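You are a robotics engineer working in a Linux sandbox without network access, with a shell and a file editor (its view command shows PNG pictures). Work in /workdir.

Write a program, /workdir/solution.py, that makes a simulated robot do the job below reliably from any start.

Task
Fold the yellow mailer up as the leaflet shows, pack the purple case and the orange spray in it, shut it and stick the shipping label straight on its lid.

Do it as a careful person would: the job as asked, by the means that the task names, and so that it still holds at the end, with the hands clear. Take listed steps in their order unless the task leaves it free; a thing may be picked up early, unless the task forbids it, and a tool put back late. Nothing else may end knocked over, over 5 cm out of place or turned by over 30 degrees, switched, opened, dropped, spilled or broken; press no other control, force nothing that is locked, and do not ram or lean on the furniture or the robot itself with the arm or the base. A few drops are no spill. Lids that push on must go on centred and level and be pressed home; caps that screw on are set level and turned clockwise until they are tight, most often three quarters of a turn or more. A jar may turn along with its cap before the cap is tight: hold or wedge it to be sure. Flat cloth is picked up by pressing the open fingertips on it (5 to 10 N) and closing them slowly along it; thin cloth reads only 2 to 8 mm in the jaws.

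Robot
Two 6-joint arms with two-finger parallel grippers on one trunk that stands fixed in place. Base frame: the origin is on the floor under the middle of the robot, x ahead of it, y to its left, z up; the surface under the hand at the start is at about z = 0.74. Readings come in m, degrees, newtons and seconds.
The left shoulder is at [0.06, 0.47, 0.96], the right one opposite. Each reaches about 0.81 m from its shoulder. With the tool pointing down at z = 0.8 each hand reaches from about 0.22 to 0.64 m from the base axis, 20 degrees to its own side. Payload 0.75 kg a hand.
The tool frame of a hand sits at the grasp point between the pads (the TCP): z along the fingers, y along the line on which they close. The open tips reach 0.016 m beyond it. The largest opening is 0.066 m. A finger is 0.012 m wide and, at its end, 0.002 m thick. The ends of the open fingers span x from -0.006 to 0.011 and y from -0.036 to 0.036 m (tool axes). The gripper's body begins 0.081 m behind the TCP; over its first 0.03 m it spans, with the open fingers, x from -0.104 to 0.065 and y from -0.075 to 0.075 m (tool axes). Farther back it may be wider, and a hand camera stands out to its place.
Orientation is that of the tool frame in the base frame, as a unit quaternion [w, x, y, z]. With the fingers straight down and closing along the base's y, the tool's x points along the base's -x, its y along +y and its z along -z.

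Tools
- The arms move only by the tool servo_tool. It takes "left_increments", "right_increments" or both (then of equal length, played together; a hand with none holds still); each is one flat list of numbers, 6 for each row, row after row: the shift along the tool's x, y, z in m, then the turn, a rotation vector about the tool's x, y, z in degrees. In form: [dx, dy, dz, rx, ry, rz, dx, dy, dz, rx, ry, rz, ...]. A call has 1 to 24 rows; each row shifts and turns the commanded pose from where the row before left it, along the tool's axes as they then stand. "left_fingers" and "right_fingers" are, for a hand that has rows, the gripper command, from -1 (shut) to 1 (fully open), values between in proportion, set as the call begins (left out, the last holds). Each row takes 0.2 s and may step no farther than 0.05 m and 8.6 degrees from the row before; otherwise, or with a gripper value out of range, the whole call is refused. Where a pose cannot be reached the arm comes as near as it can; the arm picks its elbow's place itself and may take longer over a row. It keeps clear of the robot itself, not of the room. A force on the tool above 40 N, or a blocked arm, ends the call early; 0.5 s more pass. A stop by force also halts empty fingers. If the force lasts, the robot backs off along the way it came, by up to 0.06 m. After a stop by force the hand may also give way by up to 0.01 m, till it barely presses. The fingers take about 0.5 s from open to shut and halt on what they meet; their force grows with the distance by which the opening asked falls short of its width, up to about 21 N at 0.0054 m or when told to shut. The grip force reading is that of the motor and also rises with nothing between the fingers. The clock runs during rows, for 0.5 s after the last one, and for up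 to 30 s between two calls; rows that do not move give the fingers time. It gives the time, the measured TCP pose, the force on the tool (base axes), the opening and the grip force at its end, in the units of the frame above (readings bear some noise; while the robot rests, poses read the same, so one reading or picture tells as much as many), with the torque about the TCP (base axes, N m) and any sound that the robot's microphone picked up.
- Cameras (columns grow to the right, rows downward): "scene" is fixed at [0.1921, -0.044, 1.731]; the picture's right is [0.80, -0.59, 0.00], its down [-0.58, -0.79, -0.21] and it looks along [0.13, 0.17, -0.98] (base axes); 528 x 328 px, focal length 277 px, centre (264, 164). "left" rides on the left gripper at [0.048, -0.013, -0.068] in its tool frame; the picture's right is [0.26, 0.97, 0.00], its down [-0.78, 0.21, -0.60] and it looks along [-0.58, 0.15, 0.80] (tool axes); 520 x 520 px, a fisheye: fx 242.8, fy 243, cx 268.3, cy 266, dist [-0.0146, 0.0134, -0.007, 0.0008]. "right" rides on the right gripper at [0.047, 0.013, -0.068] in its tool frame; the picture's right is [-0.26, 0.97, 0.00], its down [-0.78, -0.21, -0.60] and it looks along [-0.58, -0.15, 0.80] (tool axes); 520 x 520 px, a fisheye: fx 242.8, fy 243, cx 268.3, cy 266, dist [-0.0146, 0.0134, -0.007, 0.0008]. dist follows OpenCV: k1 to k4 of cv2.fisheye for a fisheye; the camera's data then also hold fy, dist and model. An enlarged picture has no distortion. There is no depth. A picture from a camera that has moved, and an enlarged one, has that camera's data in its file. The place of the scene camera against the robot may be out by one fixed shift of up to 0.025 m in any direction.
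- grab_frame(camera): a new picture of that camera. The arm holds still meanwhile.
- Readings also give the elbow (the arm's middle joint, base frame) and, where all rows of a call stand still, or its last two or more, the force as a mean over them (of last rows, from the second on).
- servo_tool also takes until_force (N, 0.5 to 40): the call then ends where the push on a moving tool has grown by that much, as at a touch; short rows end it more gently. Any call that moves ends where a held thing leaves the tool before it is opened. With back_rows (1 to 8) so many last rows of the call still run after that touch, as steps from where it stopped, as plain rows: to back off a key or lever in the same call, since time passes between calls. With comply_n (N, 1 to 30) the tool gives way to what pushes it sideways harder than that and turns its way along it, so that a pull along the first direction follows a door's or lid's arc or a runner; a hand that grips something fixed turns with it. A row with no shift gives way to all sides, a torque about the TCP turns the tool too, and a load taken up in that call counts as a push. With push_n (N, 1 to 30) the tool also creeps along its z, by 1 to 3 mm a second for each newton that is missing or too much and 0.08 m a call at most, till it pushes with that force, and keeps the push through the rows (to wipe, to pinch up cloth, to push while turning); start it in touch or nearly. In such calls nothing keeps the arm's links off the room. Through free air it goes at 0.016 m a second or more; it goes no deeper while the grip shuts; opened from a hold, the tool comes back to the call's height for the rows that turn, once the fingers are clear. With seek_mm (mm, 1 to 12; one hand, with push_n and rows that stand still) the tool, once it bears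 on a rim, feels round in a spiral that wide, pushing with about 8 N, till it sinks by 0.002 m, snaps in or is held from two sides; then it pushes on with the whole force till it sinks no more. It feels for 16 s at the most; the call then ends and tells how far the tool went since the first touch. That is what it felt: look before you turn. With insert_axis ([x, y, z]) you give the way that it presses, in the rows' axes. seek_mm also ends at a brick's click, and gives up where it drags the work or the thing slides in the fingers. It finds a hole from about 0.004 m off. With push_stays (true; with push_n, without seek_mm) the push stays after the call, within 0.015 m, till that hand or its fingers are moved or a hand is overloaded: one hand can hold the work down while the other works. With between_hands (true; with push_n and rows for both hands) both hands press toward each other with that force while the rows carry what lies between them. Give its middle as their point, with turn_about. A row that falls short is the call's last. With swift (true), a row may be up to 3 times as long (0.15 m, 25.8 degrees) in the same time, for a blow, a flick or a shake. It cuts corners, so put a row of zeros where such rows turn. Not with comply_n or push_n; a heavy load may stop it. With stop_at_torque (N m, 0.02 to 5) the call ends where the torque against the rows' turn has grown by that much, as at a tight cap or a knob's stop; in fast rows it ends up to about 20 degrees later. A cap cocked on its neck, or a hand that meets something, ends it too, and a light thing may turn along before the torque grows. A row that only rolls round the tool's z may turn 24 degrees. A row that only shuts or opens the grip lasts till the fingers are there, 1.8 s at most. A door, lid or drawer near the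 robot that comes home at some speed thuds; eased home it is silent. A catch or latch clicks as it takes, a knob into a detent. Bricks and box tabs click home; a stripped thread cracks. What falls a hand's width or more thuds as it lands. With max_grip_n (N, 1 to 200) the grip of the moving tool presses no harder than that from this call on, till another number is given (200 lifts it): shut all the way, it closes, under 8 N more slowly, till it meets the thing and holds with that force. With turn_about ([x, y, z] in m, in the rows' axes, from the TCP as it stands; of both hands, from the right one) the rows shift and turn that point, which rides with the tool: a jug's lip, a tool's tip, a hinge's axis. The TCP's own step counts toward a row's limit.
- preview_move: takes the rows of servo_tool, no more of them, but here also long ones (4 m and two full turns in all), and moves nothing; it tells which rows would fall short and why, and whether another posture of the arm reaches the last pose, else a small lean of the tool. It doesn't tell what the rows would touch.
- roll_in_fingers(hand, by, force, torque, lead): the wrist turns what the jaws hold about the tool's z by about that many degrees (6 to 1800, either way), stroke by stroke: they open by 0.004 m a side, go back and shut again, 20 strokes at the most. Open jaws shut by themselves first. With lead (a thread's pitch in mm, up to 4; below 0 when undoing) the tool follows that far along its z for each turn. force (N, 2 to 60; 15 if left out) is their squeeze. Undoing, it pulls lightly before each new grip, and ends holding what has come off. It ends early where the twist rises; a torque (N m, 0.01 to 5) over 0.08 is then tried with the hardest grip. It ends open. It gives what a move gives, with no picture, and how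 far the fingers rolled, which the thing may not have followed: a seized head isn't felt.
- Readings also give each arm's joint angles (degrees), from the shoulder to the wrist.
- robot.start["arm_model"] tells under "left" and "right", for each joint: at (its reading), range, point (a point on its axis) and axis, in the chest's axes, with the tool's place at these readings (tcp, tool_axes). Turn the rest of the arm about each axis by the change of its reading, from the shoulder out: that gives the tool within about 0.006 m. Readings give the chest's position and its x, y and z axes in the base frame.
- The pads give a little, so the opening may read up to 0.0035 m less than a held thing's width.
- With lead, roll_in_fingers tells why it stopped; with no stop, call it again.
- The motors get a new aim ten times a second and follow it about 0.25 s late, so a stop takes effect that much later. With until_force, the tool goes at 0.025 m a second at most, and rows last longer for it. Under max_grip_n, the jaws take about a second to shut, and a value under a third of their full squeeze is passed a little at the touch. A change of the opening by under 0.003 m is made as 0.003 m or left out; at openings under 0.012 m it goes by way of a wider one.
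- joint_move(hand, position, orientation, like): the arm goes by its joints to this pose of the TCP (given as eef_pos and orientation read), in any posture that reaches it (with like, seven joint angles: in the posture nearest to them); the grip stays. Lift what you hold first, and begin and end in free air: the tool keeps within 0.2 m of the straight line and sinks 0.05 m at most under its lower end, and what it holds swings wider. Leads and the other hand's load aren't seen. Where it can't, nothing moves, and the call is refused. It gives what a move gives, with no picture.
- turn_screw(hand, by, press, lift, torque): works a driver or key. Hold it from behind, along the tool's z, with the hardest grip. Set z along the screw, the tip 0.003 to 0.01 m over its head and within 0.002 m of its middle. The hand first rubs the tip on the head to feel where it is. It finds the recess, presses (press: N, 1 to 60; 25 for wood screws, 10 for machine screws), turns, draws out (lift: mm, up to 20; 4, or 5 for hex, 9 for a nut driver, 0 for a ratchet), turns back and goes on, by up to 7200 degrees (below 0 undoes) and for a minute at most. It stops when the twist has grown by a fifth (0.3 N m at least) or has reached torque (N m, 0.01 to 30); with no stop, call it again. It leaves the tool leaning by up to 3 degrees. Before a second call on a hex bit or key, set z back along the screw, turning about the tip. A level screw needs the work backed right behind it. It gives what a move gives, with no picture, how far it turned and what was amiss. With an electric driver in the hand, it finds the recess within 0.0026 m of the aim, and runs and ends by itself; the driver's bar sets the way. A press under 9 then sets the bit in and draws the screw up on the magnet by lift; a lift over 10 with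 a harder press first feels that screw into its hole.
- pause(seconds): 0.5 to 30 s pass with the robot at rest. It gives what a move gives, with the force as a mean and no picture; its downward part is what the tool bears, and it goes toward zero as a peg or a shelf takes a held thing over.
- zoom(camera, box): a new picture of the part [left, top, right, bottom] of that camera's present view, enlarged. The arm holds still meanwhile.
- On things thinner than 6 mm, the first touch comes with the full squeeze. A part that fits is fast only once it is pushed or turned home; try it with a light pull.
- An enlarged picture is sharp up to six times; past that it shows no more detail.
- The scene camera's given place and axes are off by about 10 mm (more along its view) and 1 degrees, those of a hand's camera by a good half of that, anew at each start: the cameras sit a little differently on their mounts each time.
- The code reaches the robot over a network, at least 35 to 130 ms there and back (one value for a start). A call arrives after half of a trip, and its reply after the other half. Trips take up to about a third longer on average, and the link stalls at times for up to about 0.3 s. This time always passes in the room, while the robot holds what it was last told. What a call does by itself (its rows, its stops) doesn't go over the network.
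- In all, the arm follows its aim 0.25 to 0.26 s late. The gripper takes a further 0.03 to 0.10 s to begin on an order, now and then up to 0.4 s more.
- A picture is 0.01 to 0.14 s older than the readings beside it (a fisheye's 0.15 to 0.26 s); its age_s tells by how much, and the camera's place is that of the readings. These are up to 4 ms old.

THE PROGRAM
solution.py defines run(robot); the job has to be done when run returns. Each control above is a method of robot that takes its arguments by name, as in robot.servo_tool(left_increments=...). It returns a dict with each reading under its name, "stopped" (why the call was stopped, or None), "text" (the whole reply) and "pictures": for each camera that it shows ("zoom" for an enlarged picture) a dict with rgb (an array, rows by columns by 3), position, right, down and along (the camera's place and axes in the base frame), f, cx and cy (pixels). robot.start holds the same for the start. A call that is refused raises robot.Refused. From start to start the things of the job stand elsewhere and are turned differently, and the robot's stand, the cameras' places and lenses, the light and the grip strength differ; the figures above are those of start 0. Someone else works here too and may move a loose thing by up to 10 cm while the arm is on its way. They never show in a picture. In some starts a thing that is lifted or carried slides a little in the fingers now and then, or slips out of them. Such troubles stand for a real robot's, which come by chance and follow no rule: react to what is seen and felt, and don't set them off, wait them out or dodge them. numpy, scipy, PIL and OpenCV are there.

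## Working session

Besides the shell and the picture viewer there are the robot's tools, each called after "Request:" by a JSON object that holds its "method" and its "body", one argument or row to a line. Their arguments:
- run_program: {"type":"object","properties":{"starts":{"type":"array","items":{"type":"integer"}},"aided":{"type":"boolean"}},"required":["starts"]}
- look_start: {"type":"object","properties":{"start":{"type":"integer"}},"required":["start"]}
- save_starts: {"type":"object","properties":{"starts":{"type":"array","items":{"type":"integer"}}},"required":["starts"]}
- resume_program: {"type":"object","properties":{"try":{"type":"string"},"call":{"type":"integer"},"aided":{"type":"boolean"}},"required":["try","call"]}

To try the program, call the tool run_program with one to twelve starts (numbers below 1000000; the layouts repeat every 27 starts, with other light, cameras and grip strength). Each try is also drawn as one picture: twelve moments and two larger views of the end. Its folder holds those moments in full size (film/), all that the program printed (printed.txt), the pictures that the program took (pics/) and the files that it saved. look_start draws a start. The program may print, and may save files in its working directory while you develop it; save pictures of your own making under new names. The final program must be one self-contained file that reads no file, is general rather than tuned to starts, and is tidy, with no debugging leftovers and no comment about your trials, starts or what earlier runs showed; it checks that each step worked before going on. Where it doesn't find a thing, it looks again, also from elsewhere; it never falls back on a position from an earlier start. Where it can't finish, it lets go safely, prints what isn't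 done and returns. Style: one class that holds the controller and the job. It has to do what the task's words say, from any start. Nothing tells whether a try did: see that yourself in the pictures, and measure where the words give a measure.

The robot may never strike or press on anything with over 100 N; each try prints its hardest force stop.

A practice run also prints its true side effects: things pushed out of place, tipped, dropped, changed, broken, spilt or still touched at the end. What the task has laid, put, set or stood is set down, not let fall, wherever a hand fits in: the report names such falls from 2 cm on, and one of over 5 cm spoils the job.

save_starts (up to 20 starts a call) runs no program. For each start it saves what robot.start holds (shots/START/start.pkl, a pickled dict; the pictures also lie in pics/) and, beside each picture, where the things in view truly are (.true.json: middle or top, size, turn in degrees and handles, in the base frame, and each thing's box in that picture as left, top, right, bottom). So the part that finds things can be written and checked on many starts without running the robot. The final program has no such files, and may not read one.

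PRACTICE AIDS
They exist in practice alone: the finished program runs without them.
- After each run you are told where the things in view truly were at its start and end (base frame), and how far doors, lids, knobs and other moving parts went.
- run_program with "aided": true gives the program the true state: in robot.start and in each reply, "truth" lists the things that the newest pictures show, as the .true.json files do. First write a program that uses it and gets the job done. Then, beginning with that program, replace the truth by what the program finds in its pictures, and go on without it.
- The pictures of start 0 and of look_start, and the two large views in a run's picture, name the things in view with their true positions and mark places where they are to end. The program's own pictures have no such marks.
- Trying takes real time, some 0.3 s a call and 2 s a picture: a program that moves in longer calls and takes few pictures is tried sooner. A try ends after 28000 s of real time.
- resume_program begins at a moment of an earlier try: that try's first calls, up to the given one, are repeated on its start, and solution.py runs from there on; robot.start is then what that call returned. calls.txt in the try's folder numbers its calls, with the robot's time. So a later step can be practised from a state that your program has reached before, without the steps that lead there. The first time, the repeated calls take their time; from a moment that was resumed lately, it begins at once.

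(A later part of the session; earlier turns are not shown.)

```bash
cd /workdir && cat src/1_head.py src/2_arm.py
```

```text
"""Fold the yellow mailer, pack the purple case and the orange spray, shut it and label it.

Lengths are in millimetres and angles in degrees. The mailer's frame has its origin on the mat
under the middle of the mailer's floor, x toward the lid and y to the left. A pose is the point
between the fingertips together with the tool's axes.
"""
import re
from contextlib import suppress
from itertools import groupby, product

import cv2
import numpy as np
from scipy.ndimage import map_coordinates
from scipy.optimize import brentq
from scipy.spatial import cKDTree
from scipy.spatial.transform import Rotation

LEFT, RIGHT, SCENE = 1, -1, 0
HANDS = (LEFT, RIGHT)
NAME = {LEFT: "left", RIGHT: "right", SCENE: "scene"}

MAT = 748.0          # height of the packing mat
FEEDER = 823.0       # height of the label on its feeder
FOLDED_IN = 79.0     # a wing that is seen beyond this angle has stayed folded in
PEEL_TURN = 2.0      # by how much peeling turns the label in the fingers
FORK = 46.0          # the opening at which one fingertip bears on the lid and one on the tuck flap
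CURL = 50, 55, 45    # the folds to which a side flap springs back once it has been bent over
TIP = 17.0           # from the TCP to the fingertips
WRIST = 199.7        # from the wrist to the TCP
PINCH = np.array([-30, -8, 0])   # where the label is pinched, from its middle
LOWEST = np.array([-173, -102, 28, -173, 6, -170])
HIGHEST = np.array([173, 68, 154, 173, 124, 170])
LEVEL = np.array([[0, 0, 1], [0, 1, 0], [-1, 0, 0.0]])

# A joint trails its command by: friction, friction that grows with the load, an offset, sag under
# the load and a drifting rest. First guesses for each joint, and how far they may be out.
TRAIL = np.array([[.18, 0, 0, 0, 0], [1.05, .08, -1.12, -.16, 0], [.49, .03, -.31, -.03, 0],
                  [.19, .16, 0, -.47, 0], [.26, 0, 0, -.3, 0], [.28, 0, 0, 0, 0]])
TRAIL_SPREAD = np.array([[.05, 0, .03, 0, .1], [.15, .03, .15, .04, .1], [.1, .06, .12, .1, .1],
                         [.08, .1, .08, .2, .1], [.08, .1, .08, .2, .1], [.1, 0, .08, 0, .1]])
TRAIL_NOISE = np.array([.13, .15, .18, .4, .2, .4])

# Varied poses from which each hand looks at the mat: x, y, height, heading, dip and roll.
SURVEY = {LEFT: [(290, 270, 190, -120, 30, -100), (430, 280, 140, -140, 30, -70), (420, 140, 170, 90, 70, -70),
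                 (270, 210, 200, -30, 50, 30), (280, 150, 130, -10, 50, 20), (440, 130, 130, 80, 80, -30),
                 (460, 350, 200, -90, 30, 80), (450, 240, 150, -50, 30, 100)],
          RIGHT: [(320, 10, 200, -10, 80, 0), (280, 10, 210, 10, 50, -90), (350, -20, 190, 150, 80, -60),
                  (450, -100, 170, 130, 30, 0), (330, -20, 210, 150, 40, 90), (540, -20, 140, 60, 40, -90),
                  (320, -10, 130, 70, 30, 10), (310, -130, 210, 90, 30, 80)]}

# From where an item is looked for, one after the other: camera, place in the mailer's frame and heading.
LOOKOUTS = [(LEFT, (40, 260, 190), 0), (SCENE, (60, 200, 0), 0), (LEFT, (120, 330, 190), -20),
            (LEFT, (-60, 330, 190), 0), (LEFT, (-20, 110, 220), -90), (LEFT, (-20, -40, 220), -70)]


def sin(angle):
    return np.sin(np.radians(angle))


def cos(angle):
    return np.cos(np.radians(angle))


def bearing(y, x):
    return np.degrees(np.arctan2(y, x))


def wrap(angle, period=360):
    return (angle + period / 2) % period - period / 2


def blend(x, knots, *tables):
    """The value at x of each table that is given at the knots."""
    return [np.interp(x, knots, table) for table in tables]


def rx(angle):
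    c, s = cos(angle), sin(angle)
    return np.array([[1, 0, 0], [0, c, -s], [0, s, c]])


def ry(angle):
    c, s = cos(angle), sin(angle)
    return np.array([[c, 0, s], [0, 1, 0], [-s, 0, c]])


def rz(angle):
    c, s = cos(angle), sin(angle)
    return np.array([[c, -s, 0], [s, c, 0], [0, 0, 1]])


def turn(vector):
    return Rotation.from_rotvec(np.radians(vector)).as_matrix()


def turn_of(matrix):
    return np.degrees(Rotation.from_matrix(matrix).as_rotvec())


def aim(heading, dip, roll=0):
    """Tool axes with the fingers toward a heading and dipped; unrolled, the jaws are level."""
    return rz(heading) @ ry(dip) @ rx(roll) @ LEVEL


def upright(heading, to_x=0, to_y=0):
    """Tool axes with the fingers down, leaning by some degrees toward x and y."""
    return turn([to_y, -to_x, 0]) @ aim(heading, 90)


def along(fingers, jaws):
    """Tool axes from the direction of the fingers and the line on which they close."""
    z = np.asarray(fingers, float) / np.linalg.norm(fingers)
    x = np.cross(jaws, z)
    x /= np.linalg.norm(x)
    return np.c_[x, np.cross(z, x), z]


def cut_blank():
    """Panels of the blank: parent, a point on the crease, the crease's axis and the outline."""
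    def mirrored(half):
        return np.array(half + [(x, -y) for x, y in half[::-1]], float)

    front = [(-111.4, .1), (-112.8, 5.2), (-116.7, 9.2), (-122.1, 10.8), (-122.2, 85.3), (-59, 85.3)]
    tuck = [(237, 72.7), (271.9, 72.7), (280.3, 71), (287.5, 66.2), (292.2, 59.1), (293.9, 50.7)]
    ear = np.array([(62.1, 85), (119.9, 85), (118.1, 115.2), (103.8, 140), (66, 140), (62.1, 135.6)])
    wing = np.array([(124.8, 77), (125.9, 85.9), (129.8, 94.6), (136.4, 103.7), (146.7, 113.7),
                     (160.9, 124), (173, 131.1), (211.3, 131.2), (230.6, 77)])
    outer = mirrored([(88, 60.7), (152.3, 60.7)])[:, ::-1]
    top = mirrored([(151, 56.4), (158, 56.2)])[:, ::-1]
    inner = mirrored([(158, 56.2), (219.3, 53.4), (219.3, 43.5), (222.2, 40.5), (222.2, 21.5),
                      (219.3, 18.5)])[:, ::-1]
    panels = {"floor": (None, (0, 0, 0), (0, 0, 0), mirrored([(-59, 88), (59, 88)])),
              "front": ("floor", (-59, 0, 0), (0, 1, 0), mirrored(front)),
              "back": ("floor", (59, 0, 0), (0, -1, 0), mirrored([(59, 85.3), (122.9, 85.3)])),
              "lid": ("back", (122, 0, 0), (0, -1, 0), mirrored([(122, 77.8), (237.7, 77.8)])),
              "tuck": ("lid", (237, 0, 0), (0, -1, 0), mirrored(tuck))}
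    for side in HANDS:
        for name, parent, y, outline in (
                ("front ear", "front", 85, ear * [-1, 1]), ("back ear", "back", 85, ear),
                ("wing", "lid", 77, wing), ("outer", "floor", 88, outer),
                ("top", (side, "outer"), 151, top), ("inner", (side, "top"), 158, inner)):
            panels[side, name] = (parent, (0, side * y, 0), (side, 0, 0), outline * [1, side])
    return panels


def trace_edges(panels):
    """Points along both faces' edges: where, the edge's direction and the panel's number."""
    points, tangents, owners, strips = [], [], [], []
    for number, (*_, outline) in enumerate(panels.values()):
        rims = []
        for a, b in zip(outline, np.roll(outline, -1, 0)):
            count = int(np.linalg.norm(b - a) / 3) + 1
            rim = len(points) + 2 * np.arange(count)
            for share in (np.arange(count) + .5) / count:
                points += [(*(a + (b - a) * share), face) for face in (1.5, -1.5)]
            tangents += [(*(b - a) / np.linalg.norm(b - a), 0)] * 2 * count
            owners += [number] * 2 * count
            strips.append(np.r_[rim, rim[::-1] + 1])
            rims.append(rim)
        strips += [np.concatenate(rims), np.concatenate(rims) + 1]
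    return np.array(points), np.array(tangents), np.array(owners), strips


PANELS = cut_blank()
CREASES = list(PANELS)[1:]
POINTS, TANGENTS, OWNERS, STRIPS = trace_edges(PANELS)

# What is estimated from the pictures: the mailer's place (x, y, turn), the angle of each crease,
# each arm's errors (joint zeros, camera mount, base) and the scene camera's error.
PLACE = np.arange(3)
FOLD = {name: 3 + number for number, name in enumerate(CREASES)}
RIG = {LEFT: np.arange(19, 37), RIGHT: np.arange(37, 55), SCENE: np.arange(55, 61)}
ARM_SPREAD = [2] * 6 + [6] * 3 + [.7] * 3 + [4] * 3 + [.7] * 3
SPREAD = np.array([100, 100, 5] + [.2] * len(CREASES) + ARM_SPREAD * 2 + [20] * 3 + [1.2] * 3)
COARSE, FINE = (24, 16, 16, 10, 10, 6, 4), (2.5, 1.5, 1, .8, .8)   # how far an edge may be off, pass by pass


class MailerJob:
    """The controller of both arms, what it sees, and the steps of the job."""

    def __init__(self, robot):
        self.robot = robot
        self.reading = dict(robot.start)
        self.clicks = 0
        self.overview = self.blank = self.mat_end = None
        self.locked = set()   # the side walls that have clicked home
        self.rest = {}        # for a hand that carries something: the pose in which to let go of it
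        self.belief = np.zeros(len(SPREAD))
        self.doubt = np.diag(SPREAD ** 2.0)
        self.views = []
        self.command = {side: self.joints(side) for side in HANDS}
        self.anchored = dict.fromkeys(HANDS, False)
        self.goal = dict(self.command)
        self.jaws = {side: self.opening(side) for side in HANDS}
        self.busy = LEFT                          # the hand that moved last
        self.way = {side: [] for side in HANDS}   # openings and joints since a hand last set out through free air
        self.slack = {side: np.zeros(6) for side in HANDS}
        self.trail = {side: TRAIL.copy() for side in HANDS}
        self.trail_doubt = {side: np.array([np.diag(s ** 2) for s in TRAIL_SPREAD]) for side in HANDS}

    # ------------------------------------------------------------------ kinematics

    @staticmethod
    def links(side, q):
        """Shoulder, elbow and wrist, the six joint axes and the tool's axes at these joints."""
        shoulder = np.array([60, side * 470, 960.0])
        upper = rz(q[0]) @ ry(q[1])
        fore = upper @ ry(q[2] - 90)
        rolled = fore @ rx(q[3])
        axes = rolled @ ry(q[4]) @ rx(q[5]) @ LEVEL
        elbow = shoulder + upper @ [60, 0, 300]
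        hinges = np.array([[0, 0, 1], upper[:, 1], upper[:, 1], fore[:, 0], rolled[:, 1], axes[:, 2]])
        return shoulder, elbow, elbow + 300 * fore[:, 0], hinges, axes

    def forward(self, side, q):
        """TCP and tool axes as the robot reckons them."""
        _, _, wrist, _, axes = self.links(side, q)
        return wrist + WRIST * axes[:, 2], axes

    @staticmethod
    def inverse(side, tcp, axes):
        """Joints for a TCP as the robot reckons it, the wrist always bent the same way."""
        x, y, z = tcp - WRIST * axes[:, 2] - [60, side * 470, 960]
        upper, crook = np.hypot(60, 300), bearing(60, 300)
        span = min(np.linalg.norm([x, y, z]), upper + 299.99)
        lift = np.degrees(np.arccos((upper ** 2 + span ** 2 - 300 ** 2) / (2 * upper * span)))
        bend = np.degrees(np.arccos((span ** 2 - upper ** 2 - 300 ** 2) / (2 * upper * 300)))
        waist, shoulder, elbow = bearing(y, x), bearing(np.hypot(x, y), z) - lift - crook, bend + crook
        m = (rz(waist) @ ry(shoulder + elbow - 90)).T @ axes @ LEVEL.T
        return np.array([waist, shoulder, elbow, bearing(m[1, 0], -m[2, 0]),
                         bearing(np.hypot(m[1, 0], m[2, 0]), m[0, 0]), bearing(m[0, 1], m[0, 2])])

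    def joints(self, side):
        """The arm's present joints, taken from the finely resolved pose reading."""
        w, x, y, z = self.reading[NAME[side] + "_orientation"]
        tcp = 1000 * np.array(self.reading[NAME[side] + "_eef_pos"])
        return self.inverse(side, tcp, Rotation.from_quat([x, y, z, w]).as_matrix())

    def true_pose(self, side, q, errors=None):
        """Where the fingertips truly are at these joint readings."""
        errors = self.belief[RIG[side]] if errors is None else errors
        shoulder, _, wrist, _, axes = self.links(side, q + errors[:6])
        base = turn(errors[15:])
        return shoulder + errors[12:15] + base @ (wrist + (WRIST + TIP) * axes[:, 2] - shoulder), base @ axes

    def joints_for(self, side, tip, axes, roll=0.0):
        """Joint readings for a true pose, the last one counted on from near `roll`.

        Where the arm would have to stretch, stoop or fold too far, the hand leans about its fingertips.
        """
        def leaned(angle):
            tool = turn(angle * hinge / np.linalg.norm(hinge)) @ axes
            return self.inverse(side, tip - TIP * tool[:, 2], tool) - errors[:6]

        def excess(q):
            return max(q[1] - HIGHEST[1], LOWEST[2] - q[2], q[2] - HIGHEST[2]) + .01

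        errors = self.belief[RIG[side]]
        shoulder, base = np.array([60, side * 470, 960]), turn(errors[15:])
        tip, axes = shoulder + base.T @ (tip - errors[12:15] - shoulder), base.T @ axes
        hinge = np.cross(shoulder + [0, 0, 150] - tip, axes[:, 2])
        q = leaned(0)
        most = 20 if q[2] < 90 else -20
        if excess(q) > 0 > excess(leaned(most)):
            q = leaned(brentq(lambda angle: excess(leaned(angle)), 0, most))
        q[5] = roll + wrap(q[5] - roll)
        if (q < LOWEST)[:5].any() or (q > HIGHEST)[:5].any():
            raise RuntimeError(f"the {NAME[side]} arm cannot take that posture")
        return q

    def pose(self, side):
        return self.true_pose(side, self.joints(side))

    def aimed(self, side):
        return self.true_pose(side, self.goal[side])

    def lag(self, side):
        """How far something keeps the fingertips from their goal."""
        return np.linalg.norm(self.pose(side)[0] - self.aimed(side)[0])

    def opening(self, side):
        return 1000 * self.reading[NAME[side] + "_opening"]

    def holds_card(self, side):
        return 1 < self.opening(side) < 6

    def holds_wall(self, side):
        return self.jaws[side] == 0 and 5 < self.opening(side) < 13

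    # ------------------------------------------------------------------ soft joints

    def trail_terms(self, side, q):
        """For each joint, the terms of which its trail is made up."""
        shoulder, elbow, wrist, hinges, axes = self.links(side, q)
        pivots = np.array([shoulder, shoulder, elbow, wrist, wrist, wrist])
        load = -np.array([0, 6.5, 3.6, 0, 0, 0])
        for mass, centre, carried in ((.8, shoulder + .68 * (elbow - shoulder), 2),
                                      (.73, elbow + .62 * (wrist - elbow), 3),
                                      (.95, wrist + axes @ [-13, 0, 105], 6)):
            torque = (hinges * np.cross(centre - pivots, [0, 0, -.00981 * mass])).sum(1)
            load[:carried] += torque[:carried]
        slack = self.slack[side]
        bearing_load = np.where([0, 1, 1, 0, 0, 0], load, abs(load))
        return np.c_[slack, slack * bearing_load, np.ones(6), load, np.ones(6)]

    def lead(self, side, q):
        """How far the command must lead for the joints to come to rest at q."""
        return (self.trail_terms(side, q) * self.trail[side]).sum(1)

    def learn_trail(self, side, travelled):
        """Refine the lead from where the arm came to rest in free air."""
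        q = self.joints(side)
        kept = np.exp(-travelled / 25)
        fade = np.array([1, 1, 1, 1, kept])
        for joint, terms in enumerate(self.trail_terms(side, q)):
            weights, doubt = self.trail[side][joint], self.trail_doubt[side][joint]
            weights *= fade
            doubt *= np.outer(fade, fade)
            doubt[4, 4] += (1 - kept ** 2) * .15 ** 2 + .03 ** 2
            if abs(self.slack[side][joint]) == 1:
                gain = doubt @ terms / (terms @ doubt @ terms + TRAIL_NOISE[joint] ** 2)
                weights += gain * np.clip(self.command[side][joint] - q[joint] - terms @ weights, -.8, .8)
                doubt -= np.outer(gain, terms @ doubt)

    # ------------------------------------------------------------------ motion

    def call(self, control, **arguments):
        try:
            reply = getattr(self.robot, control)(**arguments)
        except self.robot.Refused as refusal:
            raise RuntimeError(f"{control} was refused: {refusal}") from refusal
        self.reading.update(reply)
        self.clicks += sum(line.count("click") for line in reply["text"].splitlines() if "heard" in line)
        return reply

    def wait(self, seconds):
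        self.call("pause", seconds=seconds)

    def anchor(self, side, presumed):
        """Command an arm to stay where it is, so that its commanded pose is known exactly.

        Close to other things the robot refuses that; a presumed command then serves until the next free move.
        """
        q, self.slack[side] = self.joints(side), np.zeros(6)
        self.command[side], self.anchored[side] = presumed, False
        tcp, axes = self.forward(side, q + self.lead(side, q))
        with suppress(RuntimeError):
            self.call("joint_move", hand=NAME[side], position=(tcp / 1000).tolist(),
                      orientation=np.roll(Rotation.from_matrix(axes).as_quat(), 1).tolist(),
                      like=list(self.reading[NAME[side] + "_joint angles"]))
            self.command[side], self.anchored[side] = q + self.lead(side, q), True

    def row(self, side, start, end):
        """The servo row that leads from one set of joints to another."""
        (p, a), (r, b) = self.forward(side, start), self.forward(side, end)
        return np.r_[a.T @ (r - p) / 1000, turn_of(a.T @ b)]

    def batch(self, queue):
        """As many joint commands as go into one call: its increments, and the command that each row serves."""
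        rows, origin, last = {side: [] for side in queue[0]}, [], self.command
        for number, commands in enumerate(queue):
            whole = np.array([self.row(side, last[side], q) for side, q in commands.items()])
            parts = 1 + int((np.linalg.norm(whole.reshape(-1, 2, 3), axis=2) / [.046, 8.2]).max())
            if len(origin) + parts > 24:
                break
            for side, q in commands.items():
                stations = np.linspace(last[side], q, parts + 1)
                rows[side] += [self.row(side, a, b) for a, b in zip(stations, stations[1:])]
            origin, last = origin + [number] * parts, commands
        return {NAME[side] + "_increments": np.round(part, 8).ravel().tolist() for side, part in rows.items()}, origin

    def send(self, queue, openings):
        """Play joint commands as servo rows, going on where only the grip's watch ends a call."""
        self.jaws.update(openings)
        fingers = {NAME[side] + "_fingers": width / 33 - 1 for side, width in openings.items()}
        restarts = 0
        while queue:
            trailing = {side: self.joints(side) - self.command[side] for side in HANDS}
            increments, origin = self.batch(queue)
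            reply = self.call("servo_tool", **increments, **fingers)
            stop, row = reply["stopped"], re.search(r"row (\d+)", reply["stopped"] or "")
            done = origin[min(int(row[1]), len(origin)) - 1] if row else origin[-1] + 1
            self.command.update(queue[done - 1] if done else {})
            queue = queue[done:]
            if stop or "out of reach" in reply["text"]:
                queue = [{**self.command, **commands} for commands in queue]
                for side in HANDS:
                    self.anchor(side, self.command[side] + trailing[side])
                restarts += 1
                if not stop or "left the tool" not in stop or restarts > 3:
                    self.goal = {side: self.joints(side) for side in HANDS}
                    raise RuntimeError(stop or "a pose was out of reach")

    def play(self, tracks, opening=None, free=False):
        """Run the arms along joint tracks, each command leading by what the joint trails.

        A move that ends in free air is eased out, so that no joint swings past its goal and sticks there.
        """
        start, queue = dict(self.goal), []
        openings = {} if opening is None else dict.fromkeys(tracks, opening)
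        for side, track in tracks.items():
            way = [(openings.get(side, self.jaws[side]), q) for q in [start[side]] + track]
            self.way[side], self.busy = way if free else self.way[side] + way, side
            if free:
                before = ([start[side]] + track)[-2]
                track[-1:] = [before + (track[-1] - before) * share for share in (.55, .85, 1)]
        for number in range(max(map(len, tracks.values()))):
            queue.append({})
            for side, track in tracks.items():
                before = np.clip(self.goal[side], LOWEST, HIGHEST)
                self.goal[side] = track[min(number, len(track) - 1)]
                q = np.clip(self.goal[side], LOWEST, HIGHEST)
                self.slack[side] = np.clip(self.slack[side] + (q - before) / .15, -1, 1)
                queue[-1][side] = q + self.lead(side, q)
        self.send(queue, openings)
        for side in tracks if free else ():
            if self.anchored[side]:
                self.learn_trail(side, abs(self.goal[side] - start[side]).max())
            else:
                self.anchor(side, self.command[side])

    def line(self, side, poses, step, swivel=6):
        """Joint track along straight lines through the poses."""
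        (tip, axes), track = self.aimed(side), [self.goal[side]]
        for end, end_axes in poses:
            swing = turn_of(axes.T @ end_axes)
            count = int(max(np.linalg.norm(end - tip) / step, np.linalg.norm(swing) / swivel) - 1e-6) + 1
            for share in np.arange(1, count + 1) / count:
                track.append(self.joints_for(side, tip + (end - tip) * share, axes @ turn(swing * share), track[-1][5]))
            tip, axes = end, end_axes
        if abs(np.diff(track, axis=0)).max() > 45:
            raise RuntimeError(f"the {NAME[side]} wrist cannot follow that line")
        return track[1:]

    def move(self, side, *poses, opening=None, step=25, swivel=6, free=False):
        """Straight moves of one hand; `free` says that it ends without load."""
        self.play({side: self.line(side, poses, step, swivel)}, opening, free)

    def move_both(self, left, right, step=25, swivel=6, free=False):
        self.play({side: self.line(side, poses, step, swivel) for side, poses in zip(HANDS, (left, right))}, free=free)

    def travel(self, side, pose, opening=None, roll=0.0):
        """A move by the joints through free air, for changes of posture."""
        start, end = np.clip(self.goal[side], LOWEST, HIGHEST), self.joints_for(side, *pose, roll)
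        way = np.linspace(start, np.clip(end, LOWEST, HIGHEST), 11)
        rows = np.array([self.row(side, a, b) for a, b in zip(way, way[1:])])
        count = 1 + int(max(10 * np.linalg.norm(rows[:, :3], axis=1).max() / .03,
                            10 * np.linalg.norm(rows[:, 3:], axis=1).max() / 7.5, abs(end - start).max() / 10))
        self.play({side: list(np.linspace(start, end, count + 1)[1:])}, opening, free=True)
        self.way[side] = []

    def grip(self, side, opening):
        self.send([{side: self.command[side]}], {side: opening})

    def retrace(self, side):
        """Take a hand back along the way it came, with the jaws as they were."""
        gaps = [abs(np.clip(q, LOWEST, HIGHEST) - self.joints(side)).max() for _, q in self.way[side]]
        for opening, stretch in groupby(self.way[side][np.argmin(gaps or [0])::-1], key=lambda entry: entry[0]):
            self.grip(side, opening)
            self.play({side: [q for _, q in stretch]})

    def back_off(self, side, distance, rise=0):
        """Withdraw along the fingers, then upward."""
        tip, axes = self.aimed(side)
        tip = tip - distance * axes[:, 2]
        self.move(side, (tip, axes), (tip + [0, 0, rise], axes), free=True)
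        self.way[side] = []
```

Request:
{"method": "run_program", "body": {
  "starts": [5430,5431,5432,5433,5434,5435,5436,5437,5438,5439,5440,5441]
}}

```text
start 5430: the program ran to its end; ended at 1037 s after 542 calls; force stops 0; side effects: none; picture: runs/117_start5430/film.png
truly, at the start (base frame, m): yellow mailer middle [0.3, 0.126, 0.749], turned -90.0 degrees; purple case middle [0.412, 0.466, 0.759], turned -26.0 degrees; yellow mailer inside top [0.304, 0.126, 0.751], turned -90.0 degrees; orange spray middle [0.546, 0.51, 0.765], turned -14.0 degrees; shipping label middle [0.41, -0.186, 0.823], turned -90.0 degrees; yellow mailer right outer wall middle [0.3, 0.006, 0.749], turned to 0.0 degrees (shut 90.0, open 0.0); yellow mailer right wall top middle [0.3, -0.029, 0.749], turned to -0.0 degrees (shut 90.0, open 0.0); yellow mailer right inner wall middle [0.3, -0.063, 0.749], turned to -0.0 degrees (shut 90.0, open 0.0); yellow mailer right front ear middle [0.211, 0.015, 0.749], turned to -0.0 degrees (shut 90.0, open 0.0); yellow mailer right back ear middle [0.389, 0.015, 0.749], turned to 0.0 degrees (shut 90.0, open 0.0); yellow mailer front wall middle [0.21, 0.126, 0.749], turned to 0.0 degrees (shut 90.0, open 0.0); yellow mailer back wall middle [0.391, 0.126, 0.749], turned to -0.0 degrees (shut 90.0, open 0.0); packing board middle [0.392, 0.126, 0.744], turned -90.0 degrees; yellow mailer right lid wing middle [0.48, 0.026, 0.749], turned to 0.0 degrees (shut 90.0, open 0.0); yellow mailer lid middle [0.479, 0.126, 0.749], turned to 0.0 degrees (shut 90.0, open 0.0); label feeder middle [0.453, -0.186, 0.785], turned -90.0 degrees
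truly, at the end (base frame, m): yellow mailer inside top [0.392, 0.113, 0.751], turned -86.0 degrees; shipping label middle [0.39, 0.091, 0.812], turned -86.0 degrees; yellow mailer right wall top middle [0.393, 0.027, 0.813], turned to 82.3 degrees (shut 90.0, open 0.0); yellow mailer left wall top middle [0.382, 0.197, 0.812], turned to 94.1 degrees (shut 90.0, open 0.0); yellow mailer right lid wing middle [0.394, 0.038, 0.787], turned to 95.4 degrees (shut 90.0, open 0.0); yellow mailer right outer wall middle [0.394, 0.024, 0.781], turned to 89.6 degrees (shut 90.0, open 0.0); yellow mailer right inner wall middle [0.393, 0.031, 0.782], turned to 97.0 degrees (shut 90.0, open 0.0); yellow mailer left outer wall middle [0.382, 0.201, 0.781], turned to 89.6 degrees (shut 90.0, open 0.0); yellow mailer left lid wing middle [0.384, 0.187, 0.787], turned to 95.0 degrees (shut 90.0, open 0.0); yellow mailer left inner wall middle [0.382, 0.194, 0.781], turned to 85.2 degrees (shut 90.0, open 0.0); yellow mailer lid middle [0.388, 0.112, 0.81], turned to 91.5 degrees (shut 90.0, open 0.0); yellow mailer front wall middle [0.328, 0.108, 0.781], turned to 89.4 degrees (shut 90.0, open 0.0); yellow mailer tuck flap middle [0.332, 0.109, 0.78], turned to 88.1 degrees (shut 90.0, open 0.0); label feeder middle [0.454, -0.186, 0.785], turned -90.0 degrees; yellow mailer back wall middle [0.446, 0.116, 0.781], turned to 90.8 degrees (shut 90.0, open 0.0); packing board middle [0.393, 0.126, 0.744], turned -90.0 degrees
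truly, parts that move: yellow mailer right outer wall turns from 90 (shut) to 0 (open) degrees: 0 at the start, -0.1 to 90.5 on the way, 89.6 at the end; yellow mailer right wall top turns from 90 (shut) to 0 (open) degrees: -0 at the start, -0 to 99.8 on the way, 82.3 at the end; yellow mailer right inner wall turns from 90 (shut) to 0 (open) degrees: -0 at the start, -0 to 106.2 on the way, 97 at the end; yellow mailer right front ear turns from 90 (shut) to 0 (open) degrees: -0 at the start, -71.4 to 145 on the way, 89.5 at the end; yellow mailer right back ear turns from 90 (shut) to 0 (open) degrees: 0 at the start, -22.9 to 141.6 on the way, 89.5 at the end; yellow mailer front wall turns from 90 (shut) to 0 (open) degrees: 0 at the start, 0 to 160.5 on the way, 89.4 at the end; yellow mailer back wall turns from 90 (shut) to 0 (open) degrees: -0 at the start, -0 to 146 on the way, 90.8 at the end; yellow mailer right lid wing turns from 90 (shut) to 0 (open) degrees: 0 at the start, -3.6 to 162.5 on the way, 95.4 at the end
The mailer is folded, packed, shut and labelled.

start 5431: the program ran to its end; ended at 991 s after 529 calls; force stops 0; side effects: none; picture: runs/117_start5431/film.png
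truly, at the start (base frame, m): yellow mailer middle [0.3, 0.076, 0.749], turned -90.0 degrees; purple case middle [0.411, 0.387, 0.759], turned 146.0 degrees; yellow mailer inside top [0.304, 0.076, 0.751], turned -90.0 degrees; orange spray middle [0.527, 0.39, 0.765], turned -176.0 degrees; shipping label middle [0.41, -0.236, 0.823], turned -90.0 degrees; yellow mailer right back ear middle [0.389, -0.035, 0.749], turned to 0.0 degrees (shut 90.0, open 0.0); yellow mailer right outer wall middle [0.3, -0.044, 0.749], turned to 0.0 degrees (shut 90.0, open 0.0); yellow mailer right wall top middle [0.3, -0.079, 0.749], turned to -0.0 degrees (shut 90.0, open 0.0); yellow mailer right inner wall middle [0.3, -0.113, 0.749], turned to -0.0 degrees (shut 90.0, open 0.0); yellow mailer back wall middle [0.391, 0.076, 0.749], turned to -0.0 degrees (shut 90.0, open 0.0); packing board middle [0.392, 0.076, 0.744], turned -90.0 degrees; yellow mailer right lid wing middle [0.48, -0.024, 0.749], turned to 0.0 degrees (shut 90.0, open 0.0); yellow mailer right front ear middle [0.211, -0.035, 0.749], turned to -0.0 degrees (shut 90.0, open 0.0); yellow mailer lid middle [0.479, 0.076, 0.749], turned to 0.0 degrees (shut 90.0, open 0.0); yellow mailer front wall middle [0.21, 0.076, 0.749], turned to 0.0 degrees (shut 90.0, open 0.0); label feeder middle [0.453, -0.236, 0.785], turned -90.0 degrees
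truly, at the end (base frame, m): yellow mailer inside top [0.396, 0.09, 0.751], turned -89.0 degrees; shipping label middle [0.394, 0.071, 0.812], turned -90.0 degrees; yellow mailer right wall top middle [0.393, 0.005, 0.813], turned to 81.7 degrees (shut 90.0, open 0.0); yellow mailer left wall top middle [0.391, 0.176, 0.813], turned to 88.1 degrees (shut 90.0, open 0.0); yellow mailer right lid wing middle [0.394, 0.014, 0.787], turned to 90.8 degrees (shut 90.0, open 0.0); yellow mailer right outer wall middle [0.393, 0.002, 0.781], turned to 89.6 degrees (shut 90.0, open 0.0); yellow mailer right inner wall middle [0.393, 0.009, 0.782], turned to 97.6 degrees (shut 90.0, open 0.0); yellow mailer left outer wall middle [0.391, 0.179, 0.781], turned to 89.6 degrees (shut 90.0, open 0.0); yellow mailer left lid wing middle [0.393, 0.165, 0.787], turned to 95.4 degrees (shut 90.0, open 0.0); yellow mailer left inner wall middle [0.391, 0.172, 0.782], turned to 91.2 degrees (shut 90.0, open 0.0); yellow mailer lid middle [0.393, 0.09, 0.81], turned to 91.5 degrees (shut 90.0, open 0.0); yellow mailer front wall middle [0.333, 0.09, 0.781], turned to 89.3 degrees (shut 90.0, open 0.0); yellow mailer tuck flap middle [0.336, 0.09, 0.78], turned to 88.1 degrees (shut 90.0, open 0.0); packing board middle [0.393, 0.076, 0.744], turned -90.0 degrees; yellow mailer back wall middle [0.451, 0.091, 0.781], turned to 90.8 degrees (shut 90.0, open 0.0); label feeder middle [0.454, -0.236, 0.785], turned -90.0 degrees
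truly, parts that move: yellow mailer right back ear turns from 90 (shut) to 0 (open) degrees: 0 at the start, -25.1 to 147 on the way, 89.5 at the end; yellow mailer right outer wall turns from 90 (shut) to 0 (open) degrees: 0 at the start, -0.1 to 90.5 on the way, 89.6 at the end; yellow mailer right wall top turns from 90 (shut) to 0 (open) degrees: -0 at the start, -0 to 99.6 on the way, 81.7 at the end; yellow mailer right inner wall turns from 90 (shut) to 0 (open) degrees: -0 at the start, -0.1 to 109.4 on the way, 97.6 at the end; yellow mailer back wall turns from 90 (shut) to 0 (open) degrees: -0 at the start, -0 to 146.7 on the way, 90.8 at the end; yellow mailer right lid wing turns from 90 (shut) to 0 (open) degrees: 0 at the start, -1.9 to 159.1 on the way, 90.8 at the end; yellow mailer right front ear turns from 90 (shut) to 0 (open) degrees: -0 at the start, -66.7 to 140 on the way, 89.5 at the end; yellow mailer lid turns from 90 (shut) to 0 (open) degrees: 0 at the start, -54.7 to 91.5 on the way, 91.5 at the end
The mailer is folded, packed, shut and labelled.

start 5432: the program ran to its end; ended at 1003 s after 546 calls; force stops 0; side effects: none; picture: runs/117_start5432/film.png
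truly, at the start (base frame, m): yellow mailer middle [0.3, 0.126, 0.749], turned -90.0 degrees; purple case middle [0.414, 0.505, 0.759], turned 116.0 degrees; yellow mailer inside top [0.304, 0.126, 0.751], turned -90.0 degrees; orange spray middle [0.539, 0.399, 0.765], turned -96.0 degrees; shipping label middle [0.41, -0.186, 0.823], turned -90.0 degrees; yellow mailer right outer wall middle [0.3, 0.006, 0.749], turned to 0.0 degrees (shut 90.0, open 0.0); yellow mailer right wall top middle [0.3, -0.029, 0.749], turned to -0.0 degrees (shut 90.0, open 0.0); yellow mailer right front ear middle [0.211, 0.015, 0.749], turned to -0.0 degrees (shut 90.0, open 0.0); yellow mailer right inner wall middle [0.3, -0.063, 0.749], turned to -0.0 degrees (shut 90.0, open 0.0); yellow mailer right back ear middle [0.389, 0.015, 0.749], turned to 0.0 degrees (shut 90.0, open 0.0); yellow mailer front wall middle [0.21, 0.126, 0.749], turned to 0.0 degrees (shut 90.0, open 0.0); yellow mailer back wall middle [0.391, 0.126, 0.749], turned to -0.0 degrees (shut 90.0, open 0.0); packing board middle [0.392, 0.126, 0.744], turned -90.0 degrees; yellow mailer right lid wing middle [0.48, 0.026, 0.749], turned to 0.0 degrees (shut 90.0, open 0.0); yellow mailer left outer wall middle [0.3, 0.246, 0.749], turned to 0.0 degrees (shut 90.0, open 0.0); yellow mailer lid middle [0.479, 0.126, 0.749], turned to 0.0 degrees (shut 90.0, open 0.0)
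truly, at the end (base frame, m): yellow mailer inside top [0.406, 0.086, 0.751], turned -90.0 degrees; shipping label middle [0.403, 0.066, 0.812], turned -91.0 degrees; yellow mailer right wall top middle [0.402, 0.001, 0.813], turned to 83.6 degrees (shut 90.0, open 0.0); yellow mailer left wall top middle [0.403, 0.171, 0.813], turned to 89.6 degrees (shut 90.0, open 0.0); yellow mailer right lid wing middle [0.403, 0.011, 0.787], turned to 95.7 degrees (shut 90.0, open 0.0); yellow mailer right outer wall middle [0.402, -0.003, 0.781], turned to 89.6 degrees (shut 90.0, open 0.0); yellow mailer right inner wall middle [0.402, 0.004, 0.782], turned to 95.7 degrees (shut 90.0, open 0.0); yellow mailer left outer wall middle [0.403, 0.174, 0.781], turned to 89.6 degrees (shut 90.0, open 0.0); yellow mailer left lid wing middle [0.404, 0.161, 0.787], turned to 95.3 degrees (shut 90.0, open 0.0); yellow mailer left inner wall middle [0.403, 0.167, 0.782], turned to 89.7 degrees (shut 90.0, open 0.0); yellow mailer lid middle [0.403, 0.086, 0.81], turned to 91.5 degrees (shut 90.0, open 0.0); yellow mailer front wall middle [0.343, 0.086, 0.781], turned to 89.4 degrees (shut 90.0, open 0.0); yellow mailer tuck flap middle [0.346, 0.086, 0.78], turned to 88.1 degrees (shut 90.0, open 0.0); label feeder middle [0.454, -0.186, 0.785], turned -90.0 degrees; packing board middle [0.393, 0.126, 0.744], turned -90.0 degrees; yellow mailer back wall middle [0.461, 0.085, 0.781], turned to 90.8 degrees (shut 90.0, open 0.0)
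truly, parts that move: yellow mailer right outer wall turns from 90 (shut) to 0 (open) degrees: 0 at the start, -0.1 to 90.4 on the way, 89.6 at the end; yellow mailer right wall top turns from 90 (shut) to 0 (open) degrees: -0 at the start, -0 to 99.7 on the way, 83.6 at the end; yellow mailer right front ear turns from 90 (shut) to 0 (open) degrees: -0 at the start, -71 to 143.5 on the way, 89.5 at the end; yellow mailer right inner wall turns from 90 (shut) to 0 (open) degrees: -0 at the start, -0 to 106.7 on the way, 95.7 at the end; yellow mailer right back ear turns from 90 (shut) to 0 (open) degrees: 0 at the start, -25 to 143.1 on the way, 89.5 at the end; yellow mailer front wall turns from 90 (shut) to 0 (open) degrees: 0 at the start, 0 to 160.4 on the way, 89.4 at the end; yellow mailer back wall turns from 90 (shut) to 0 (open) degrees: -0 at the start, -0 to 146.8 on the way, 90.8 at the end; yellow mailer right lid wing turns from 90 (shut) to 0 (open) degrees: 0 at the start, -3.4 to 161.7 on the way, 95.7 at the end
The mailer is folded, packed, shut and labelled.

start 5433: the program ran to its end; ended at 985 s after 528 calls; force stops 0; side effects: none; picture: runs/117_start5433/film.png
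truly, at the start (base frame, m): yellow mailer middle [0.3, 0.126, 0.749], turned -90.0 degrees; purple case middle [0.486, 0.502, 0.759], turned 137.0 degrees; yellow mailer inside top [0.304, 0.126, 0.751], turned -90.0 degrees; orange spray middle [0.539, 0.399, 0.765], turned -96.0 degrees; shipping label middle [0.41, -0.186, 0.823], turned -90.0 degrees; yellow mailer right outer wall middle [0.3, 0.006, 0.749], turned to 0.0 degrees (shut 90.0, open 0.0); yellow mailer right wall top middle [0.3, -0.029, 0.749], turned to -0.0 degrees (shut 90.0, open 0.0); yellow mailer right inner wall middle [0.3, -0.063, 0.749], turned to -0.0 degrees (shut 90.0, open 0.0); yellow mailer right front ear middle [0.211, 0.015, 0.749], turned to -0.0 degrees (shut 90.0, open 0.0); yellow mailer right back ear middle [0.389, 0.015, 0.749], turned to 0.0 degrees (shut 90.0, open 0.0); yellow mailer front wall middle [0.21, 0.126, 0.749], turned to 0.0 degrees (shut 90.0, open 0.0); yellow mailer back wall middle [0.391, 0.126, 0.749], turned to -0.0 degrees (shut 90.0, open 0.0); packing board middle [0.392, 0.126, 0.744], turned -90.0 degrees; yellow mailer right lid wing middle [0.48, 0.026, 0.749], turned to 0.0 degrees (shut 90.0, open 0.0); yellow mailer left inner wall middle [0.3, 0.315, 0.749], turned to -0.0 degrees (shut 90.0, open 0.0); label feeder middle [0.453, -0.186, 0.785], turned -90.0 degrees
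truly, at the end (base frame, m): yellow mailer inside top [0.404, 0.082, 0.751], turned -90.0 degrees; shipping label middle [0.401, 0.061, 0.812], turned -89.0 degrees; yellow mailer right wall top middle [0.4, -0.003, 0.813], turned to 84.7 degrees (shut 90.0, open 0.0); yellow mailer left wall top middle [0.401, 0.167, 0.813], turned to 89.2 degrees (shut 90.0, open 0.0); yellow mailer right lid wing middle [0.401, 0.008, 0.787], turned to 95.9 degrees (shut 90.0, open 0.0); yellow mailer right outer wall middle [0.4, -0.006, 0.781], turned to 89.6 degrees (shut 90.0, open 0.0); yellow mailer right inner wall middle [0.4, 0.001, 0.782], turned to 94.7 degrees (shut 90.0, open 0.0); yellow mailer left outer wall middle [0.401, 0.171, 0.781], turned to 89.6 degrees (shut 90.0, open 0.0); yellow mailer left lid wing middle [0.401, 0.157, 0.787], turned to 94.6 degrees (shut 90.0, open 0.0); yellow mailer left inner wall middle [0.401, 0.164, 0.782], turned to 90.1 degrees (shut 90.0, open 0.0); yellow mailer left front ear middle [0.367, 0.167, 0.78], turned to 89.5 degrees (shut 90.0, open 0.0); yellow mailer lid middle [0.401, 0.082, 0.81], turned to 91.5 degrees (shut 90.0, open 0.0); yellow mailer front wall middle [0.341, 0.082, 0.781], turned to 89.4 degrees (shut 90.0, open 0.0); yellow mailer tuck flap middle [0.344, 0.082, 0.78], turned to 88.1 degrees (shut 90.0, open 0.0); label feeder middle [0.455, -0.186, 0.785], turned -90.0 degrees; packing board middle [0.393, 0.126, 0.744], turned -90.0 degrees
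truly, parts that move: yellow mailer right outer wall turns from 90 (shut) to 0 (open) degrees: 0 at the start, -0.1 to 90.5 on the way, 89.6 at the end; yellow mailer right wall top turns from 90 (shut) to 0 (open) degrees: -0 at the start, -0 to 99.7 on the way, 84.7 at the end; yellow mailer right inner wall turns from 90 (shut) to 0 (open) degrees: -0 at the start, -0.1 to 98.8 on the way, 94.7 at the end; yellow mailer right front ear turns from 90 (shut) to 0 (open) degrees: -0 at the start, -71.3 to 146.5 on the way, 89.5 at the end; yellow mailer right back ear turns from 90 (shut) to 0 (open) degrees: 0 at the start, -23.2 to 142.4 on the way, 89.5 at the end; yellow mailer front wall turns from 90 (shut) to 0 (open) degrees: 0 at the start, 0 to 160.5 on the way, 89.4 at the end; yellow mailer back wall turns from 90 (shut) to 0 (open) degrees: -0 at the start, -0 to 146.1 on the way, 90.8 at the end; yellow mailer right lid wing turns from 90 (shut) to 0 (open) degrees: 0 at the start, -4.4 to 162.3 on the way, 95.9 at the end
The mailer is folded, packed, shut and labelled.

start 5434: the program ran to its end; ended at 1024 s after 531 calls; force stops 0; side effects: none; picture: runs/117_start5434/film.png
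truly, at the start (base frame, m): yellow mailer middle [0.3, 0.076, 0.749], turned -90.0 degrees; purple case middle [0.36, 0.369, 0.759], turned 19.0 degrees; yellow mailer inside top [0.304, 0.076, 0.751], turned -90.0 degrees; orange spray middle [0.539, 0.349, 0.765], turned -96.0 degrees; shipping label middle [0.41, -0.236, 0.823], turned -90.0 degrees; yellow mailer right outer wall middle [0.3, -0.044, 0.749], turned to 0.0 degrees (shut 90.0, open 0.0); yellow mailer right wall top middle [0.3, -0.079, 0.749], turned to -0.0 degrees (shut 90.0, open 0.0); yellow mailer right front ear middle [0.211, -0.035, 0.749], turned to -0.0 degrees (shut 90.0, open 0.0); yellow mailer right inner wall middle [0.3, -0.113, 0.749], turned to -0.0 degrees (shut 90.0, open 0.0); yellow mailer right back ear middle [0.389, -0.035, 0.749], turned to 0.0 degrees (shut 90.0, open 0.0); yellow mailer front wall middle [0.21, 0.076, 0.749], turned to 0.0 degrees (shut 90.0, open 0.0); yellow mailer left inner wall middle [0.3, 0.265, 0.749], turned to -0.0 degrees (shut 90.0, open 0.0); yellow mailer back wall middle [0.391, 0.076, 0.749], turned to -0.0 degrees (shut 90.0, open 0.0); yellow mailer left wall top middle [0.3, 0.231, 0.749], turned to -0.0 degrees (shut 90.0, open 0.0); packing board middle [0.392, 0.076, 0.744], turned -90.0 degrees; yellow mailer left back ear middle [0.389, 0.187, 0.749], turned to 0.0 degrees (shut 90.0, open 0.0)
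truly, at the end (base frame, m): yellow mailer inside top [0.401, 0.091, 0.751], turned -90.0 degrees; shipping label middle [0.399, 0.071, 0.812], turned -90.0 degrees; yellow mailer right wall top middle [0.397, 0.006, 0.813], turned to 82.6 degrees (shut 90.0, open 0.0); yellow mailer left wall top middle [0.397, 0.176, 0.813], turned to 87.8 degrees (shut 90.0, open 0.0); yellow mailer right lid wing middle [0.398, 0.016, 0.787], turned to 94.9 degrees (shut 90.0, open 0.0); yellow mailer right outer wall middle [0.397, 0.003, 0.781], turned to 89.6 degrees (shut 90.0, open 0.0); yellow mailer right inner wall middle [0.397, 0.01, 0.782], turned to 96.7 degrees (shut 90.0, open 0.0); yellow mailer left outer wall middle [0.397, 0.18, 0.781], turned to 89.6 degrees (shut 90.0, open 0.0); yellow mailer left lid wing middle [0.398, 0.167, 0.787], turned to 93.1 degrees (shut 90.0, open 0.0); yellow mailer left inner wall middle [0.397, 0.173, 0.782], turned to 91.5 degrees (shut 90.0, open 0.0); yellow mailer lid middle [0.398, 0.091, 0.81], turned to 91.5 degrees (shut 90.0, open 0.0); yellow mailer front wall middle [0.338, 0.091, 0.781], turned to 89.4 degrees (shut 90.0, open 0.0); yellow mailer tuck flap middle [0.341, 0.091, 0.78], turned to 88.1 degrees (shut 90.0, open 0.0); packing board middle [0.394, 0.076, 0.744], turned -90.0 degrees; yellow mailer back wall middle [0.456, 0.091, 0.781], turned to 90.8 degrees (shut 90.0, open 0.0); label feeder middle [0.455, -0.236, 0.785], turned -90.0 degrees
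truly, parts that move: yellow mailer right outer wall turns from 90 (shut) to 0 (open) degrees: 0 at the start, -0.1 to 90.4 on the way, 89.6 at the end; yellow mailer right wall top turns from 90 (shut) to 0 (open) degrees: -0 at the start, -0 to 99.7 on the way, 82.6 at the end; yellow mailer right front ear turns from 90 (shut) to 0 (open) degrees: -0 at the start, -68.4 to 141.8 on the way, 89.5 at the end; yellow mailer right inner wall turns from 90 (shut) to 0 (open) degrees: -0 at the start, -0 to 103.8 on the way, 96.7 at the end; yellow mailer right back ear turns from 90 (shut) to 0 (open) degrees: 0 at the start, -20.3 to 142.1 on the way, 89.5 at the end; yellow mailer front wall turns from 90 (shut) to 0 (open) degrees: 0 at the start, 0 to 159.6 on the way, 89.4 at the end; yellow mailer left inner wall turns from 90 (shut) to 0 (open) degrees: -0 at the start, -0 to 111.4 on the way, 91.5 at the end; yellow mailer back wall turns from 90 (shut) to 0 (open) degrees: -0 at the start, -0 to 145.1 on the way, 90.8 at the end
The mailer is folded, packed, shut and labelled.

start 5435: the program ran to its end; ended at 1021 s after 531 calls; force stops 0; side effects: none; picture: runs/117_start5435/film.png
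truly, at the start (base frame, m): yellow mailer middle [0.3, 0.176, 0.749], turned -90.0 degrees; purple case middle [0.331, 0.505, 0.759], turned 106.0 degrees; yellow mailer inside top [0.304, 0.176, 0.751], turned -90.0 degrees; orange spray middle [0.537, 0.471, 0.765], turned 31.0 degrees; shipping label middle [0.41, -0.136, 0.823], turned -90.0 degrees; yellow mailer right inner wall middle [0.3, -0.013, 0.749], turned to -0.0 degrees (shut 90.0, open 0.0); yellow mailer right wall top middle [0.3, 0.021, 0.749], turned to -0.0 degrees (shut 90.0, open 0.0); yellow mailer right back ear middle [0.389, 0.065, 0.749], turned to 0.0 degrees (shut 90.0, open 0.0); yellow mailer right outer wall middle [0.3, 0.056, 0.749], turned to 0.0 degrees (shut 90.0, open 0.0); label feeder middle [0.453, -0.136, 0.785], turned -90.0 degrees; yellow mailer right lid wing middle [0.48, 0.076, 0.749], turned to 0.0 degrees (shut 90.0, open 0.0); yellow mailer right front ear middle [0.211, 0.065, 0.749], turned to -0.0 degrees (shut 90.0, open 0.0); yellow mailer back wall middle [0.391, 0.176, 0.749], turned to -0.0 degrees (shut 90.0, open 0.0); packing board middle [0.392, 0.176, 0.744], turned -90.0 degrees; yellow mailer lid middle [0.479, 0.176, 0.749], turned to 0.0 degrees (shut 90.0, open 0.0); yellow mailer front wall middle [0.21, 0.176, 0.749], turned to 0.0 degrees (shut 90.0, open 0.0)
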